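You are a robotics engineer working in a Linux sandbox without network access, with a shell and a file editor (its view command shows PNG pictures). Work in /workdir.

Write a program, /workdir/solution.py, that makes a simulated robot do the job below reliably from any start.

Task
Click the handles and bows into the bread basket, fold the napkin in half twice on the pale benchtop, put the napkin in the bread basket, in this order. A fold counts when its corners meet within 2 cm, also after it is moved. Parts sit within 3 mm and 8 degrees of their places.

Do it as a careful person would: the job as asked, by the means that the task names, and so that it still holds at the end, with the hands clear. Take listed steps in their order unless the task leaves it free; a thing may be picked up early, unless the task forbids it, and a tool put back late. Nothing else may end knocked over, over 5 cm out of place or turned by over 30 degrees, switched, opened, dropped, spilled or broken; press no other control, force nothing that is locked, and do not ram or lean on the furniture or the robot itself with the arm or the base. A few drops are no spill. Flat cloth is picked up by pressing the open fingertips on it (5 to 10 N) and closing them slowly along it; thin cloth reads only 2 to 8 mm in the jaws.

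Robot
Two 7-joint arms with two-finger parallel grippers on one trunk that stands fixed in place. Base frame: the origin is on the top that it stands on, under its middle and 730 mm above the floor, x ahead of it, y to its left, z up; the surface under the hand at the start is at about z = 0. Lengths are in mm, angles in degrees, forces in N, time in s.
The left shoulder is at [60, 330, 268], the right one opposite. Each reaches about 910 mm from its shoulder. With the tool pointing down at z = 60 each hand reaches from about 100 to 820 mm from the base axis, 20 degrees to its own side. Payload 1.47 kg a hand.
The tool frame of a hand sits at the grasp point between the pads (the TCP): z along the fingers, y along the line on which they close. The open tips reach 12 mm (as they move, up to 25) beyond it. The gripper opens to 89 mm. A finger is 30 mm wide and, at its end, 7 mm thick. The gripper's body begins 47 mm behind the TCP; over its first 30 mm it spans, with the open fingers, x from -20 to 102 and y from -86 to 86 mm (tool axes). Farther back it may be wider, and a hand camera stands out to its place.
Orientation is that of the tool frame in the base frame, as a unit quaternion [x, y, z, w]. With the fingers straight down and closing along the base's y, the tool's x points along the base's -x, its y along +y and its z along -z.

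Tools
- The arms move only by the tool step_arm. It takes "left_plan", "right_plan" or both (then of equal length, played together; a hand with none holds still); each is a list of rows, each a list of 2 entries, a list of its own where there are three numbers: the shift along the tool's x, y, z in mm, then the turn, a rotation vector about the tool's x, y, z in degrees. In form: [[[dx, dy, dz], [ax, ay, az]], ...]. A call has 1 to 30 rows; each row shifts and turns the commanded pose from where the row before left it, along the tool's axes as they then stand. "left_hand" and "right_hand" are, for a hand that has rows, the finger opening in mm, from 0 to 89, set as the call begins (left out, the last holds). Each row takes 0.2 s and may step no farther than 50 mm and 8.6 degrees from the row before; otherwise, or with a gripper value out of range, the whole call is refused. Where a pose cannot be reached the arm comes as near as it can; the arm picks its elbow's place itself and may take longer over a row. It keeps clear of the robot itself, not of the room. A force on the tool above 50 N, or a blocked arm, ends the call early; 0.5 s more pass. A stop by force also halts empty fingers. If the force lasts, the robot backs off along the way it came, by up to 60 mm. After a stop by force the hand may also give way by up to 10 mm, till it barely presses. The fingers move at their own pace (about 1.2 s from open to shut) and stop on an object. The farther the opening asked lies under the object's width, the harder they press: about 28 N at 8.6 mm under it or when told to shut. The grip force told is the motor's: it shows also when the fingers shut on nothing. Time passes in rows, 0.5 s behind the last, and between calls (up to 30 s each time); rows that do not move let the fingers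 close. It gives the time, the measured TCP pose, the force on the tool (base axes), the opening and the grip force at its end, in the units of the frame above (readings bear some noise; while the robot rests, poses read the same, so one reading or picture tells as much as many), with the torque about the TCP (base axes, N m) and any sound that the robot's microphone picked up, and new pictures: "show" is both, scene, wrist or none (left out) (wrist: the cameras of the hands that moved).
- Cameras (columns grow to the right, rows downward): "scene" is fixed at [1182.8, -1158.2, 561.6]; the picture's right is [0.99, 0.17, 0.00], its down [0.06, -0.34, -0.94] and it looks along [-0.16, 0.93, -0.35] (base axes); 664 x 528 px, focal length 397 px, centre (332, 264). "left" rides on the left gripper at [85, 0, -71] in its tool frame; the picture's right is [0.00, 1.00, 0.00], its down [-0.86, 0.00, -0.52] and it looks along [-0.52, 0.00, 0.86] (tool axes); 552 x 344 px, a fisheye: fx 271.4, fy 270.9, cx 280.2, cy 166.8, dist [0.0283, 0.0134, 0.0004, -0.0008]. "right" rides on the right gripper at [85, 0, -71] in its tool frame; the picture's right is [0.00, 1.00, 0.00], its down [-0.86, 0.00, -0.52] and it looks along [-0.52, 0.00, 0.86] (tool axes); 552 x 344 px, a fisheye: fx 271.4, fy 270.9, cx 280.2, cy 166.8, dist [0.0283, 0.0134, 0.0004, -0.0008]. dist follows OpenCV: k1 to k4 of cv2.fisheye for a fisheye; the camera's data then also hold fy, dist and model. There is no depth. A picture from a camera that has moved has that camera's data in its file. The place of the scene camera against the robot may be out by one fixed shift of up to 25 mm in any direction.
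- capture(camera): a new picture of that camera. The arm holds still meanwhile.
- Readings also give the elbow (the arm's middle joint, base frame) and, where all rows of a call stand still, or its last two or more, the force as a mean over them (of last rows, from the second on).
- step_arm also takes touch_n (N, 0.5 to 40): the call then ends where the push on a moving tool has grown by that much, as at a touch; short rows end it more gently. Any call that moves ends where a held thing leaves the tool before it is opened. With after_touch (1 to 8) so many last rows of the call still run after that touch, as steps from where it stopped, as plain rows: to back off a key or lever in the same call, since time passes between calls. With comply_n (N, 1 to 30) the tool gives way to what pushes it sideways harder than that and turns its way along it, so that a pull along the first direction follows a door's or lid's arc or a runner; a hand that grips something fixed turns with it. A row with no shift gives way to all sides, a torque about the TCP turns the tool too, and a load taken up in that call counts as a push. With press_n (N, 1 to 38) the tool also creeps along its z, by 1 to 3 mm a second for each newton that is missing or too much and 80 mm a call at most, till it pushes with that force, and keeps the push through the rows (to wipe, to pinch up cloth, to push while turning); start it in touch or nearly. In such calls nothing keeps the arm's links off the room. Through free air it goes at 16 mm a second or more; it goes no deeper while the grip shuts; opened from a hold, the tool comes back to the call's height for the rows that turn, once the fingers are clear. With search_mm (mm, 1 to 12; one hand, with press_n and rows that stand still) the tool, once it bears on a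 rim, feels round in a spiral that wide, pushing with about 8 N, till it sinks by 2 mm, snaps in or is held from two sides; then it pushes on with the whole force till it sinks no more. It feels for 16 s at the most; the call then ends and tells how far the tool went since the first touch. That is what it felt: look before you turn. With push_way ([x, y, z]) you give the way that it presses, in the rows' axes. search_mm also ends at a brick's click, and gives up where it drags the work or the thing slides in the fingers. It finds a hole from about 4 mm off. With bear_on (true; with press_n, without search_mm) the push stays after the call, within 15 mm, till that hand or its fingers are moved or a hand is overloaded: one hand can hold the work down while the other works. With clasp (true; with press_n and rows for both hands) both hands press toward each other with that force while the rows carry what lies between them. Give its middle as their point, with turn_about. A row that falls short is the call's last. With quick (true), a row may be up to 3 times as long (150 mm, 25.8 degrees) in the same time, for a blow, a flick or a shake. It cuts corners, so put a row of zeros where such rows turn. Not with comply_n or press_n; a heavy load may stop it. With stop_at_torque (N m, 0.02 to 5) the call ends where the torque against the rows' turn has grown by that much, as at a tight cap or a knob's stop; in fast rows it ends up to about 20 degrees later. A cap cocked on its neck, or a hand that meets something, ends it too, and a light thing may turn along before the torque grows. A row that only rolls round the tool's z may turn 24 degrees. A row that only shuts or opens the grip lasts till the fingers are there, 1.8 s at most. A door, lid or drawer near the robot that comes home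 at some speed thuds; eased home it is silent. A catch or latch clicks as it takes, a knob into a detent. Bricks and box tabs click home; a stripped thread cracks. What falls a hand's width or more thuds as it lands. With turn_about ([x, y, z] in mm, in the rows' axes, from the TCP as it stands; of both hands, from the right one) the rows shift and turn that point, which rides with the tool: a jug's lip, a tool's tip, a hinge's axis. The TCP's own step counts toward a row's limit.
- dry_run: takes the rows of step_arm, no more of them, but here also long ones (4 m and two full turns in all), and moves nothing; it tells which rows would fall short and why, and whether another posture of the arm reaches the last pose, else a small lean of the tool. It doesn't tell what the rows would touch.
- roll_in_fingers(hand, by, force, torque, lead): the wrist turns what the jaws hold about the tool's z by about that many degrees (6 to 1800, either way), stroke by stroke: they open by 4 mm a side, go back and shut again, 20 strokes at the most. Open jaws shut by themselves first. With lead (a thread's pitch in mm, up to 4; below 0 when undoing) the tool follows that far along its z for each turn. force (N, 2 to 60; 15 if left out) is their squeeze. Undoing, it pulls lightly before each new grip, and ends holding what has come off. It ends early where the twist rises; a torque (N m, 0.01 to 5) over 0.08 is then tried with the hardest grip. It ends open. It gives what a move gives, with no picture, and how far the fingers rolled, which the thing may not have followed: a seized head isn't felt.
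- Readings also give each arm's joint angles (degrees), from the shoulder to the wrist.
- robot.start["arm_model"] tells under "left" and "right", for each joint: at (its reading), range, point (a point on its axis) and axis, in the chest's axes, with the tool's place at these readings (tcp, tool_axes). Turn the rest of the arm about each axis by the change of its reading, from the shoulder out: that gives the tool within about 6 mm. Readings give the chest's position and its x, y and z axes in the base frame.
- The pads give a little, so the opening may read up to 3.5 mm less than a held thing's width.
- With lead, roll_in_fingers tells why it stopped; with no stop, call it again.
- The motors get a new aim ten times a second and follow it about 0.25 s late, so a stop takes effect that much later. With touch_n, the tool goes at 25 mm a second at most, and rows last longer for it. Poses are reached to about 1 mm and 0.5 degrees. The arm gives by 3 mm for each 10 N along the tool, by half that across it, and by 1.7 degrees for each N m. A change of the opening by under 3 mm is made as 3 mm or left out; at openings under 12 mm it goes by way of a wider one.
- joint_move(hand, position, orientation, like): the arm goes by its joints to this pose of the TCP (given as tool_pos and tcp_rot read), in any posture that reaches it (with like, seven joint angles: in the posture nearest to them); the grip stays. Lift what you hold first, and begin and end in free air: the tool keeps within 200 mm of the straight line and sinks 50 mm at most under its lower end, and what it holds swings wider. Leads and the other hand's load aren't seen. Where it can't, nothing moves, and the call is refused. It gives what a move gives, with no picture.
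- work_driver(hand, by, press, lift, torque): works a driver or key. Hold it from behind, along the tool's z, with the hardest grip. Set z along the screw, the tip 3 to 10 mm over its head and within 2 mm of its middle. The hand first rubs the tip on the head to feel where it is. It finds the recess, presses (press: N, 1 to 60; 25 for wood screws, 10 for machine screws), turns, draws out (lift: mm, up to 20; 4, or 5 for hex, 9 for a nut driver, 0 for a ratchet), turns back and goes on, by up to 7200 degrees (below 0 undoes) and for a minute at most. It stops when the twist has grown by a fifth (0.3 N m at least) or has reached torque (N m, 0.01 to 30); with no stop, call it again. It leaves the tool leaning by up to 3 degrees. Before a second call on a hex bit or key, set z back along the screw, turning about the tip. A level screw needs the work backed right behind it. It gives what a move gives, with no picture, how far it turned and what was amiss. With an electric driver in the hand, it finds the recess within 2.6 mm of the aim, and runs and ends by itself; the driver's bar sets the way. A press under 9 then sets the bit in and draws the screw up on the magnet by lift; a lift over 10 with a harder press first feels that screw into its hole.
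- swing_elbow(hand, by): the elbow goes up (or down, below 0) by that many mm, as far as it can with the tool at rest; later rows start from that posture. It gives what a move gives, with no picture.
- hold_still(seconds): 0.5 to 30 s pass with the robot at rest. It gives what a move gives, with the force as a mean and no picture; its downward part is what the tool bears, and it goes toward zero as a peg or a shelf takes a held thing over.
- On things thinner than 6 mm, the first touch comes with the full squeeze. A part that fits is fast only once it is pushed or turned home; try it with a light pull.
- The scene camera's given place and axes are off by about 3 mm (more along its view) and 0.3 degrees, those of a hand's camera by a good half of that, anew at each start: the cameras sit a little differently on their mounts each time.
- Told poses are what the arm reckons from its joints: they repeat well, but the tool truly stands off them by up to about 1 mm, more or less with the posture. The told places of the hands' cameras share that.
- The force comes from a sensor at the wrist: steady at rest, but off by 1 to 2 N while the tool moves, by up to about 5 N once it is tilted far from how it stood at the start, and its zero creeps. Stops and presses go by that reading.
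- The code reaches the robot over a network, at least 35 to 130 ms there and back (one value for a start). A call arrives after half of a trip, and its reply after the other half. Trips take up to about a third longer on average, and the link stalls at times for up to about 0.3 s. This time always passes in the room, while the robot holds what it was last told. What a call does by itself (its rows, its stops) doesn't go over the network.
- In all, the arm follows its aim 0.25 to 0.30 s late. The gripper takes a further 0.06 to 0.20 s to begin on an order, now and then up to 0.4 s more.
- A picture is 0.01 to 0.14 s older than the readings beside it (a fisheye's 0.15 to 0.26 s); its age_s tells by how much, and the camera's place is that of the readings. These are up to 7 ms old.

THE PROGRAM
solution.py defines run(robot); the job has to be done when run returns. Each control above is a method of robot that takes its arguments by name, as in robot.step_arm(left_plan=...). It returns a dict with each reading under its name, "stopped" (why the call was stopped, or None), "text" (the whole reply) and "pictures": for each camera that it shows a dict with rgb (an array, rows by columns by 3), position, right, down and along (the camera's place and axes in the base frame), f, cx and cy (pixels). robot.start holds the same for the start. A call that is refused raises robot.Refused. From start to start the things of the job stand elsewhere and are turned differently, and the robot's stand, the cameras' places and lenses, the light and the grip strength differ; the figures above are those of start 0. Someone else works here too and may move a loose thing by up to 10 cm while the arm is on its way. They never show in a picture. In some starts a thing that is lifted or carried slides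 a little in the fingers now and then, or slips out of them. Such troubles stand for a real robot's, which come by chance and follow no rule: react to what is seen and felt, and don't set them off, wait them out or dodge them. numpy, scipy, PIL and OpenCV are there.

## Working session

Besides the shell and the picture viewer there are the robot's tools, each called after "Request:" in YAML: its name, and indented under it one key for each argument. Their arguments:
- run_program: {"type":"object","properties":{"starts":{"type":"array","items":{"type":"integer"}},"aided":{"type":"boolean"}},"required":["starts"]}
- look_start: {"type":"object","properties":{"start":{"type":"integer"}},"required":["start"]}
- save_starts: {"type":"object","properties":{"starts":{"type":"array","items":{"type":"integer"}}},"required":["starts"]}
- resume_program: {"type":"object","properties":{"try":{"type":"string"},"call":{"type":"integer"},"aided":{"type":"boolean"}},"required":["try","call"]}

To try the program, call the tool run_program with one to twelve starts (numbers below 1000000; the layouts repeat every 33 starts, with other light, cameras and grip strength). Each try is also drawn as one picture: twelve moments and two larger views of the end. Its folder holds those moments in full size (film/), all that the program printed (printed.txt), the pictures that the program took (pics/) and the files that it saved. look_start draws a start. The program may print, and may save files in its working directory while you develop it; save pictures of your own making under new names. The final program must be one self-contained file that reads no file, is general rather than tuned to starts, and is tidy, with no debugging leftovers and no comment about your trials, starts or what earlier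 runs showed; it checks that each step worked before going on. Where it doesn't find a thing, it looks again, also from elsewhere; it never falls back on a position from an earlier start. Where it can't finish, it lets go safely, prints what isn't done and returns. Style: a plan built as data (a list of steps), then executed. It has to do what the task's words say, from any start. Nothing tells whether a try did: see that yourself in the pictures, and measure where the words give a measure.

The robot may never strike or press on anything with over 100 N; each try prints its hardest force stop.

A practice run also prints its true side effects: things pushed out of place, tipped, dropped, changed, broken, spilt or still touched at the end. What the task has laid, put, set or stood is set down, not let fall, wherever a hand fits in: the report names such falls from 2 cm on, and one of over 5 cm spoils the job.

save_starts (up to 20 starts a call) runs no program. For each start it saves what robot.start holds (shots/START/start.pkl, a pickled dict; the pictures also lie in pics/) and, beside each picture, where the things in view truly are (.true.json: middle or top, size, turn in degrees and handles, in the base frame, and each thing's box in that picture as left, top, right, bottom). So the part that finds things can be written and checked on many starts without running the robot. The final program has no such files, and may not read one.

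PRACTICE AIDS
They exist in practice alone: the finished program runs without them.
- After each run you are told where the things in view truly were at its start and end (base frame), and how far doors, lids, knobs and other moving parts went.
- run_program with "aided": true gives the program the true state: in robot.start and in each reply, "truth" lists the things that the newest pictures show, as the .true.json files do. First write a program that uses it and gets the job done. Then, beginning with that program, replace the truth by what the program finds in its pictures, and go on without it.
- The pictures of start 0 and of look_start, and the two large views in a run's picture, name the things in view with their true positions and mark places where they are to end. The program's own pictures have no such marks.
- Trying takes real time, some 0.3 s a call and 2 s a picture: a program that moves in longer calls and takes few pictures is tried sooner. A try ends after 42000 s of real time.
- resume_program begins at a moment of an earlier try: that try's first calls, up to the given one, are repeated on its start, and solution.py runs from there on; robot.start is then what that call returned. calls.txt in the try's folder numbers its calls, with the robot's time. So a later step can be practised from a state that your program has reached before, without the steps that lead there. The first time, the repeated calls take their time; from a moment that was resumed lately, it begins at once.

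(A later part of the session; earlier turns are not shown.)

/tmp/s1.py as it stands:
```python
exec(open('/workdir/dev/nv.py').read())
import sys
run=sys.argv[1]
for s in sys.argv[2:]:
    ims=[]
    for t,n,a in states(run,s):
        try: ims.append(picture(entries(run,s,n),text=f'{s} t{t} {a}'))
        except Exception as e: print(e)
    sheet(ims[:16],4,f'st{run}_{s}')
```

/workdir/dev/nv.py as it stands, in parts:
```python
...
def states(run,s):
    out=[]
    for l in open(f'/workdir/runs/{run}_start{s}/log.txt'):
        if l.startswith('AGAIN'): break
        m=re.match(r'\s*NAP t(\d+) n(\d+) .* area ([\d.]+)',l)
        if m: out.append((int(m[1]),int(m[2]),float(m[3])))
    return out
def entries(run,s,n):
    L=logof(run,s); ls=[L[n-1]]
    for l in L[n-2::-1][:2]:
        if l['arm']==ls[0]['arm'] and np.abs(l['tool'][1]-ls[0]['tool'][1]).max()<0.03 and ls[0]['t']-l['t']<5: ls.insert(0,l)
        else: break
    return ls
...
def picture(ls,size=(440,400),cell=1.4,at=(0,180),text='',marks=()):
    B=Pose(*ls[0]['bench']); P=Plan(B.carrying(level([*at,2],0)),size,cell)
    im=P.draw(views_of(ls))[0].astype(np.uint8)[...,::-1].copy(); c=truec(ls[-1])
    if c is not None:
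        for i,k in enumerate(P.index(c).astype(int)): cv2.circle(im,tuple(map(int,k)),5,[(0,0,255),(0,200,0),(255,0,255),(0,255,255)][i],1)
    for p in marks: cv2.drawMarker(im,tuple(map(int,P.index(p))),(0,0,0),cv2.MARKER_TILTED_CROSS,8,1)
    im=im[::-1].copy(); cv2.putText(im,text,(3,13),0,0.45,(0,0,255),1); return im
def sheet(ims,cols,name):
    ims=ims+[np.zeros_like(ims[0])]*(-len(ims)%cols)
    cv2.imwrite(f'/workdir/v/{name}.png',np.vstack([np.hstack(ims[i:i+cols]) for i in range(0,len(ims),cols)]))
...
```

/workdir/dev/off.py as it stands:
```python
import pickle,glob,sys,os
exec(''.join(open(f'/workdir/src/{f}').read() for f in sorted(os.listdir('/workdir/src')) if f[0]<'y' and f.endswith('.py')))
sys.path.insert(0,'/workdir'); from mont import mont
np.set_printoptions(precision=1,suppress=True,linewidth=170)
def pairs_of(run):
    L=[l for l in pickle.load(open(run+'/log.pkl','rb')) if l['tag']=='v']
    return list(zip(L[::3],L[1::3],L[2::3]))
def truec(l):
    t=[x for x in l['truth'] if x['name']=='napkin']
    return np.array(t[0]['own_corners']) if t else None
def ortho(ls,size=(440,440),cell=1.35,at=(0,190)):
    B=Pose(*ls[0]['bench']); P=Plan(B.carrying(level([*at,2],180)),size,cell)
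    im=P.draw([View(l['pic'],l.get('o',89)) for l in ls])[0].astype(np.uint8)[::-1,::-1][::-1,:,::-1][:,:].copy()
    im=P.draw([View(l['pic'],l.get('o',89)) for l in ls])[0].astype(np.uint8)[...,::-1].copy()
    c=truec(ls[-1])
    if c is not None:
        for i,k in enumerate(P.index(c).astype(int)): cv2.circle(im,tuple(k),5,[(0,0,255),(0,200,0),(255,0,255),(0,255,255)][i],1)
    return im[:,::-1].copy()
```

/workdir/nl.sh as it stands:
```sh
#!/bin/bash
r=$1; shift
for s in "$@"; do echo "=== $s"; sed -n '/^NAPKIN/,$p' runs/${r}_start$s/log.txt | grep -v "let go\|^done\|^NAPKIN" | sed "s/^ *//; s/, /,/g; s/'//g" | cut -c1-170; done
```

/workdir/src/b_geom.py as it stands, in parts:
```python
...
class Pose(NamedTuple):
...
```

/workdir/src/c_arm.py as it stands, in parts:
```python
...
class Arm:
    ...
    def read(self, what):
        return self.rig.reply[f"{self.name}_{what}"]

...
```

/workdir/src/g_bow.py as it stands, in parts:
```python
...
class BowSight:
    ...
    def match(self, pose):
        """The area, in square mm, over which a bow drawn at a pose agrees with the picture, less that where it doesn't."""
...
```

```bash
cd /workdir
ls -t dev | head -60 | tr '\n' ' '; echo; cat dev/j2.py | head -60; for s in 149 104 106; do sed "s/^ *//; s/, /,/g; s/'//g" runs/116_start$s/log.txt | grep -A3 "^pinch 44" | grep -v "let go" | cut -c1-120; done
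```

```text
mockparts.py g6.py nlog.py mockspread.py mocknap.py old_napkin7.py nv.py undef.py replay.py old_napkin6.py k1.py plog.py g5.py ts.py j3.py old_napsee5.py old_napkin5.py i2.py j2.py j1.py p4.py plog2.py p3.py old_scene2.py old_parts2.py q5.py p2.py old_parts1.py mv.py ih2.py q2.py inhand.py dbg.py q1.py q0.py pv.py old_parts.py truebows.pkl truebows.py p1.py vp.py i3.py i1.py vh.py g4.py old_napkin4.py h8.py hx.py h7.py h6.py vz.py h5.py h4.py h3.py old_napkin3.py vc.py h2.py ed.py vb.py va.py 
def nose_plan(N,f,width=153,inset=8):
    rig=N.rig; ways=[]
    for sense in (1,-1):
        g=heading(f.R[:,1])+(0 if sense>0 else 180)
        P={a:Pose(f.to_base([0,width/2+sense*a.side*(width/2-inset),24]),pointing(g+90+90*a.side)) for a in rig.arms}
        out={a:P[a].shifted(20*a.side*way(g)+100*a.side*f.R[:,0]).lifted_to(150) for a in P}
        ways.append((rig.strain({a:[out[a],P[a].lifted_to(100),P[a],P[a].lifted_to(130)] for a in P}),P,out,rig.arms[sense>0]))
    return cheapest(ways)[0][1:]
def press_shut(rig,P,arms,w,to,F):
    rig.play({a:[STILL] for a in arms},opening=w)
    rig.glide_all({a:[P[a].lifted_to(tip_depth(w)+6)] for a in arms},stride=10)
    rig.play({a:[STILL]*5 for a in arms},press_n=F); rig.play({a:[STILL]*2 for a in arms},opening=to,press_n=F)
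def up(rig,P,arms,z): rig.glide_all({a:[P[a].lifted_to(z)] for a in arms},stride=12)
def v_both(rig,P,A,B,w1=40,o1=14,w2=44,F=7):
    press_shut(rig,P,[A,B],w1,o1,F); up(rig,P,[A,B],36); press_shut(rig,P,[A,B],w2,0,F)
def v_lead(rig,P,A,B,w1=40,o1=14,w2=44,F=7,z=44):
    press_shut(rig,P,[A,B],w1,o1,F); rig.wait(B,1,opening=0,press_n=F); rig.glide_all({A:[P[A].lifted_to(36)],B:[P[B].lifted_to(z)]},stride=8); press_shut(rig,P,[A],w2,0,F)
def v_tent(rig,P,A,B,wb=40,z=60,w2=56,F=7):
    press_shut(rig,P,[B],wb,0,F); up(rig,P,[B],z); press_shut(rig,P,[A],w2,0,F)
def stretch(N,f,F=4):
    rig=N.rig; c=strip_truth(rig,rig.arms[0]); q=f.to_own(c); o=np.argsort(q[:,0]); ends={1:q[o[2:]].mean(0),-1:q[o[:2]].mean(0)}
    mid=(ends[1][0]+ends[-1][0])/2
    at=lambda a,x,y,z: Pose(f.to_base([x,y,z]),a.pose.R)
    x0={a:a.side*max(a.side*(ends[a.side][0]-mid)-22,80)+mid for a in rig.arms}
    rig.glide_all({a:[at(a,x0[a],f.to_own(a.pose.p)[1],90),at(a,x0[a],ends[a.side][1]+77,70),at(a,x0[a],ends[a.side][1]+77,33)] for a in rig.arms},opening=0,stride=30)
    rig.play({a:[STILL]*5 for a in rig.arms},press_n=F)
    rig.glide_all({a:[at(a,a.side*(165-a.side*(ends[a.side][0]-x0[a])),77,a.pose.p[2])] for a in rig.arms},stride=12,press_n=F)
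    rig.glide_all({a:[a.pose.lifted_to(90)] for a in rig.arms})
def trial_loop(N,specs,lift=115):
    rig=N.rig; L,R=rig.arms; globals().update(QUIET=True)
    c=strip_truth(rig,L); f0,o=strip_frame(rig,c,N.scene.yaw); P,out,A=nose_plan(N,f0); B=rig.other(A)
    rig.travel(A,out[A],P[A]); rig.swing_to(B,out[B],P[B]); R0={a:f0.R.T@P[a].R for a in P}; Y={a:f0.to_own(P[a].p)[1] for a in P}
    for fn,kw,du in specs:
        c=strip_truth(rig,A); f,o=strip_frame(rig,c,N.scene.yaw)
        bottom=[min(p,key=lambda i:c[i,2]) for p in (o[:2],o[2:])]
        if not hasattr(N,'order'): N.order=np.array([[i for i in o[:2] if i!=bottom[0]][0],bottom[0],[i for i in o[2:] if i!=bottom[1]][0],bottom[1]])
        o=N.order
        def rel(k):
            q=f.to_own(k); return str(np.r_[q[o[0],0]-q[o[1],0],q[o[1],1]-q[o[0],1],q[o[3],:2]-q[o[2],:2],q[o[2],0]-q[o[0],0],q[o[2],0]+q[o[0],0]].round().astype(int).tolist()).replace(' ','')
        P={a:Pose(f.to_base([du,Y[a],24]),f.R@R0[a]) for a in P}
        rig.glide_all({a:[Pose(at_height(P[a].p+a.side*70*f.R[:,0],90),P[a].R),P[a].lifted_to(70),P[a].lifted_to(42)] for a in P},opening=40)
        fn(rig,P,A,B,**kw); up(rig,P,[A,B],40); reads=A.opening,B.opening; c1=strip_truth(rig,A)
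        up(rig,P,[A,B],lift); c2=strip_truth(rig,A); keep(rig,'tent',o=A.opening,c=(c,c1,c2),order=o,fn=fn.__name__,kw=kw,du=du,reads=reads,P=tuple(P[A]),f=tuple(f),after=(A.opening,B.opening))
        print(f'T {"".join(map(str,o))} {fn.__name__[2:]} {list(kw.values())} du{du:.0f} {rel(c)} {reads} {rel(c1)} L{rel(c2)} t{rig.reply["t"]:.0f}'.replace(', ',','))
        up(rig,P,[A,B],50); N.let_go([A,B],rise=40); stretch(N,f0)
def trials2(robot,specs,bench=(520,230,90)):
    rig,scene=rescene(robot,bench=bench); trial_loop(NapkinWork(scene),specs)
pinch 44 [(l,c3:157,[11,49],4.0),(r,c0:211,[8,185],3.2)]
hanging t363 n30 [[-153,39,20],[-152,40,18],[-142,34,18],[-158,33,22]] d[2,12,8,12,10,17]
landed t368 n31 [[-63,39,3],[-59,39,2],[-55,35,1],[-64,36,4]] d[4,9,3,6,6,10]
pinch 44 [(l,c2:145,[-5,40],3.2),(r,c2:199,[-4,178],3.6)]
hanging t701 n59 [[-107,34,22],[-123,43,21],[-136,36,31],[-136,32,36]] d[18,30,32,18,23,7]
landed t706 n60 [[-21,30,1],[-25,32,4],[-28,32,17],[-21,27,10]] d[5,17,9,13,9,11]
pinch 44 [(l,c2:148,[-6,44],2.9)]
lead 3.2
hanging t366 n33 [[-115,31,6],[-121,12,40],[-122,10,41],[-114,29,26]] d[39,42,20,3,22,25]
landed t370 n34 [[-42,29,2],[-11,6,1],[-13,5,1],[-13,21,1]] d[38,37,30,2,15,16]
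```

```bash
cd /workdir && for r in 112 113 114; do for d in runs/${r}_*; do echo "== $d"; cat $d/log.txt 2>/dev/null | sed "s/^ *//; s/, /,/g; s/'//g" | cut -c1-150 | head -24; done; done
```

```text
== runs/112_start17
== runs/113_start17
== runs/114_start17
```

```bash
cd /workdir && python3 /tmp/s1.py 119 118 116 113 108 129 >/dev/null; ./nl.sh 119 118 | head -60 | cut -c1-140
```

```text
=== 118
NAP t753 n85 [[-49,140,1],[-45,232,1],[-4,443,1],[-103,286,1]] d[92,306,156,215,79,186] area 0.29 rect [110,301]
seen [(c2:1,0.99),(c0:3,0.92),(c3:3,0.87)] None
pinch 32 [(r,c3:27,[-83,304],2.4)]
!! step_arm 789.7 stopped in row 2 (left hand): the held thing left the tool; the commanded pose is now the measured one
pinch 32 [(l,c0:28,[-34,164],0.0)]
pinch 40 [(l,c0:28,[-34,164],3.6)]
pair span 149 [-180,-90] [3.6,2.4]
hung span 148 [3.6,1.9] t816
== hang_by_pair
NAP t828 n88 [[113,290,1],[101,207,17],[-46,31,1],[-73,280,13]] d[85,303,187,229,189,251] area 0.52 rect [204,311]
seen [(c2:1,0.98),(c1:101,0.91)] None
pinch 32 [(l,c2:31,[-31,58],1.9)]
pair span 230 [-180,-90] [1.9,1.9]
hung span 260 [1.9,1.9] t858
== hang_on
NAP t870 n91 [[-151,156,1],[111,51,1],[154,283,38],[-95,286,12]] d[283,332,142,239,313,250] area 0.74 rect [300,248]
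== put_down
NAP t898 n97 [[-151,156,1],[111,51,1],[157,276,1],[-93,289,12]] d[283,330,146,230,314,251] area 0.78 rect [299,265]
seen [(c1:7,0.96),(c0:37,0.92)] None
pinch 32 [(l,c1:58,[79,99],1.9)]
hanging t927 n98 [[2,64,115],[63,60,311],[70,46,117],[7,113,41]] d[205,70,89,195,281,119]
landed t934 n99 [[-15,204,1],[45,311,22],[75,216,1],[7,259,9]] d[124,91,60,102,66,81]
== dangle
NAP t951 n102 [[-16,203,1],[41,304,18],[75,215,1],[6,259,8]] d[117,92,61,97,58,82] area 0.21 rect [170,154]
seen [(c0:88,0.92),(c2:24,0.88)] None
pinch 32 [(r,c3:44,[-22,293],2.4)]
pinch 32 [(l,c2:28,[49,204],1.9)]
pair span 114 [180,90] [1.9,2.4]
!! step_arm 997.9 stopped in row 15 (left hand): the held thing left the tool; the commanded pose is now the measured one
setback (spread the napkin): the napkin has left the fingers
== put_down
NAP t1034 n108 [[-50,146,1],[-88,282,13],[-113,131,1],[-184,189,23]] d[142,65,142,154,134,94] area 0.23 rect [140,204]
seen [(c2:46,0.87),(c1:49,0.84)] None
pinch 32 [(r,c2:46,[-143,166],1.9)]
hanging t1068 n109 [[-6,15,175],[-46,90,59],[27,79,86],[-39,25,286]] d[144,114,116,79,236,217]
landed t1075 n110 [[6,245,2],[-53,231,9],[29,250,2],[-38,297,34]] d[61,24,75,84,72,88]
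== dangle
NAP t1090 n113 [[6,245,2],[-53,231,9],[29,250,2],[-43,291,36]] d[61,24,75,84,67,90] area 0.21 rect [180,136]
seen [(c1:64,0.91),(c2:41,0.91),(c1:40,0.84)] None
pinch 32 [(r,c2:22,[51,256],2.4)]
== draw_out
NAP t1126 n116 [[-143,102,1],[-138,225,7],[-137,128,1],[-104,187,42]] d[123,27,102,97,62,79] area 0.19 rect [114,202]
seen [(c1:61,0.89)] None
sw the left hand cant reach [270. 129. 190.] [21.0,-44.0,14.0,136.0,11.0,84.0,-29.0]
pinch 32 [(l,c1:51,[-95,253],1.9)]
pair span 178 [90,90] [1.9,2.4]
hung span 238 [1.9,2.4] t1161
== hang_on
NAP t1172 n119 [[-87,329,6],[125,290,1],[120,303,1],[15,265,45]] d[216,209,127,14,121,120] area 0.24 rect [293,91]
seen [(c0:18,0.88)] None
== put_down
NAP t1195 n122 [[-87,329,6],[125,290,1],[120,303,1],[15,265,44]] d[216,209,126,14,121,119] area 0.20 rect [263,88]
seen [] None
pinch 32 [(r,c0:39,[-98,292],0.4)]
pinch 40 [(r,c0:39,[-98,292],1.6)]
hanging t1239 n123 [[-46,74,274],[-29,40,68],[27,121,16],[-7,130,159]] d[209,272,134,111,130,147]
landed t1247 n124 [[-14,329,12],[-46,198,1],[21,201,1],[-4,318,6]] d[135,133,16,67,127,120]
== dangle
NAP t1263 n127 [[-13,330,10],[-48,199,1],[21,202,1],[0,319,7]] d[136,133,17,69,129,119] area 0.21 rect [128,191]
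```

View /workdir/v/st119_118.png

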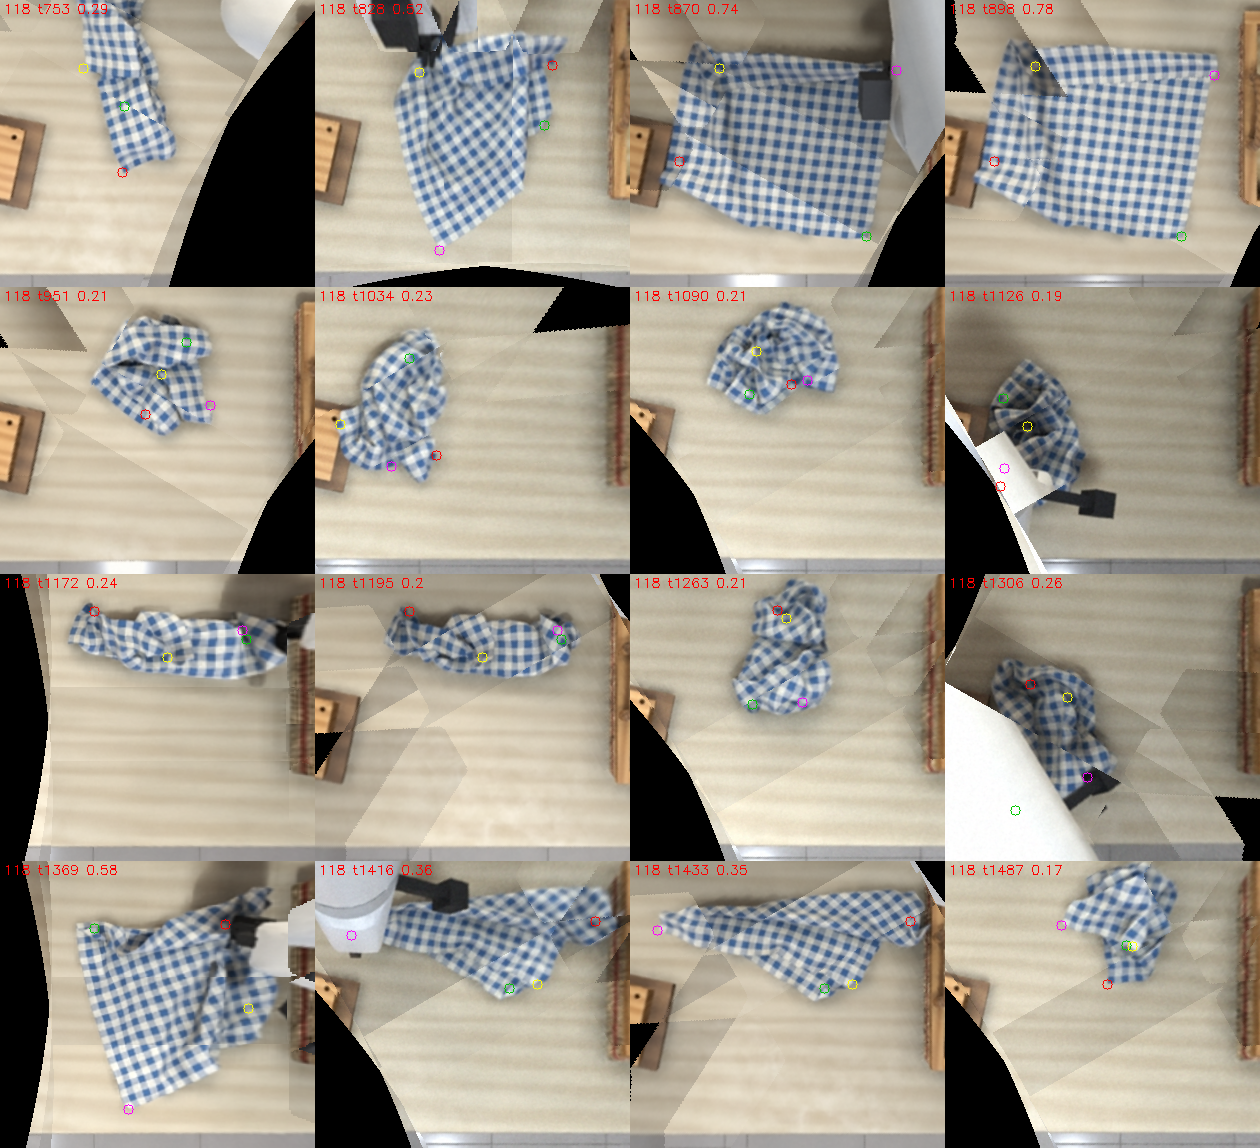

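```bash
cd /workdir && cat > /tmp/s2.py <<'E'
exec(open('/workdir/dev/nv.py').read())
import sys
ims=[]
for run,s,ks in eval(sys.argv[1]):
    st=states(run,s)
    for k in ks:
        t,n,a=st[k]; ims.append(picture(entries(run,s,n),cell=1.75,text=f'{s} k{k} t{t} {a}'))
sheet(ims,5,'s2')
E
python3 /tmp/s2.py "[(119,116,[1,2,3,4,5,6,7,8]),(119,108,[1,2]),(119,122,[14,15,16,17,18,19,20]),(119,125,[13,14,15]),(119,129,[3,4,5,6,7])]"
```

```text
(no output)
```

View /workdir/v/s2.png

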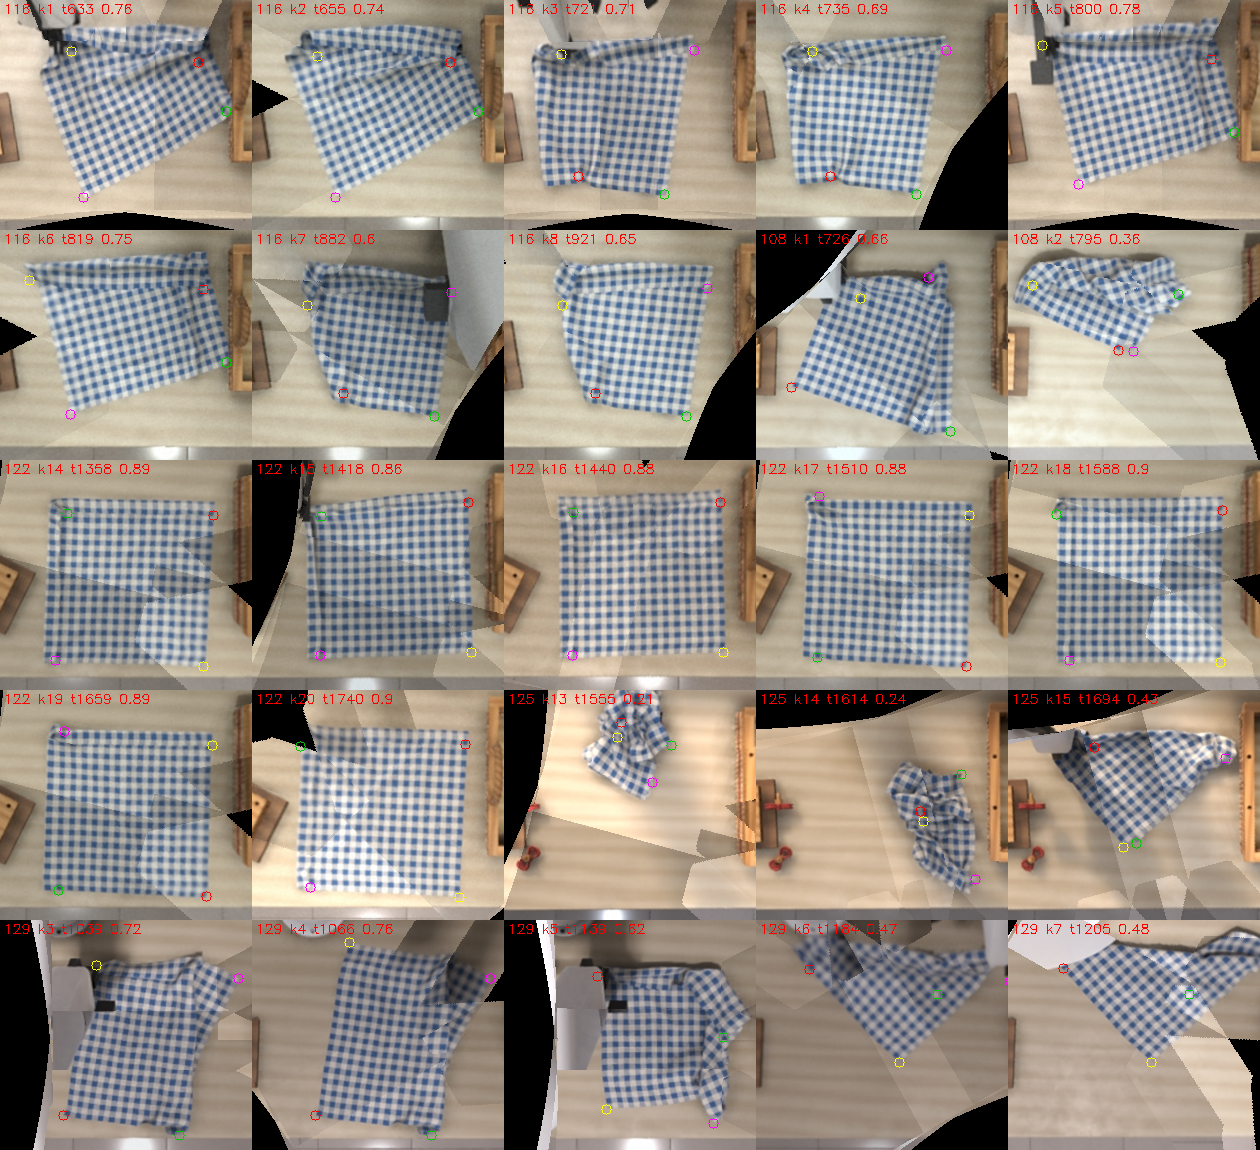

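```bash
cd /workdir && cat > /tmp/s3.py <<'E'
exec(open('/workdir/dev/nv.py').read())
import sys
ims=[]; run=sys.argv[1]
for s in sys.argv[2:]:
    L=open(f'/workdir/runs/{run}_start{s}/log.txt').read().split('\n'); prev=None
    for i,l in enumerate(L):
        if m:=re.match(r'\s*NAP t(\d+) n(\d+) (\S+) d(\S+) area ([\d.]+)',l):
            if prev and opened:
                B=Pose(*entries(run,s,prev[0])[0]['bench'])
                print(s,prev[1],'->',m[3],sorted(eval(m[4]))[:2])
                ims+=[picture(entries(run,s,prev[0]),size=(380,340),cell=1.3,at=(0,170),text=f'{s} {sorted(eval(m[4]))[:2]}')]
            prev=int(m[2]),m[3]; opened=False
        if l.startswith('done: spread'): opened=True
sheet(ims,4,'s3')
E
python3 /tmp/s3.py 119 113 116 117 119 136 112 122 125 132 129
```

```text
113 [[-159,35,5],[152,26,1],[155,272,2],[-154,280,1]] -> [[-150,22,5],[163,18,1],[165,22,1],[-149,22,1]] [4, 4]
116 [[152,279,6],[-150,292,18],[-145,26,1],[160,42,7]] -> [[156,26,1],[-155,24,3],[-161,24,2],[145,23,8]] [6, 13]
117 [[163,27,2],[162,292,17],[-145,300,14],[-149,35,1]] -> [[165,16,3],[147,34,1],[-153,28,1],[-149,23,1]] [6, 26]
119 [[-157,38,1],[-142,297,6],[165,285,10],[144,23,10]] -> [[-147,24,1],[-145,22,1],[167,21,1],[157,20,13]] [3, 16]
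136 [[-140,269,5],[164,275,2],[166,26,1],[-146,39,1]] -> [[-147,22,1],[165,24,1],[173,21,1],[-138,17,1]] [9, 10]
136 [[159,29,1],[164,294,19],[-144,300,9],[-149,36,1]] -> [[160,20,3],[159,20,2],[-154,25,1],[-151,23,1]] [1, 4]
112 [[-147,289,7],[163,292,4],[176,31,1],[-130,26,1]] -> [[-149,23,1],[164,24,1],[173,22,1],[-138,21,1]] [9, 11]
122 [[163,23,1],[169,286,13],[-141,302,13],[-151,37,1]] -> [[175,17,1],[179,38,2],[-133,25,1],[-140,24,1]] [7, 22]
125 [[165,30,2],[156,294,16],[-153,289,13],[-146,27,1]] -> [[163,23,2],[161,23,1],[-153,25,1],[-152,23,1]] [2, 3]
132 [[-147,294,2],[-149,35,1],[164,29,1],[154,301,9]] -> [[-154,27,1],[-149,26,1],[166,26,3],[147,36,2]] [6, 21]
132 [[-138,23,1],[164,31,3],[152,293,26],[-138,297,7]] -> [[-147,21,1],[164,19,2],[168,21,2],[-134,32,3]] [4, 17]
129 [[-117,278,2],[192,287,2],[182,28,1],[-130,39,1]] -> [[-123,24,1],[191,20,1],[192,21,2],[-121,21,1]] [2, 4]
```

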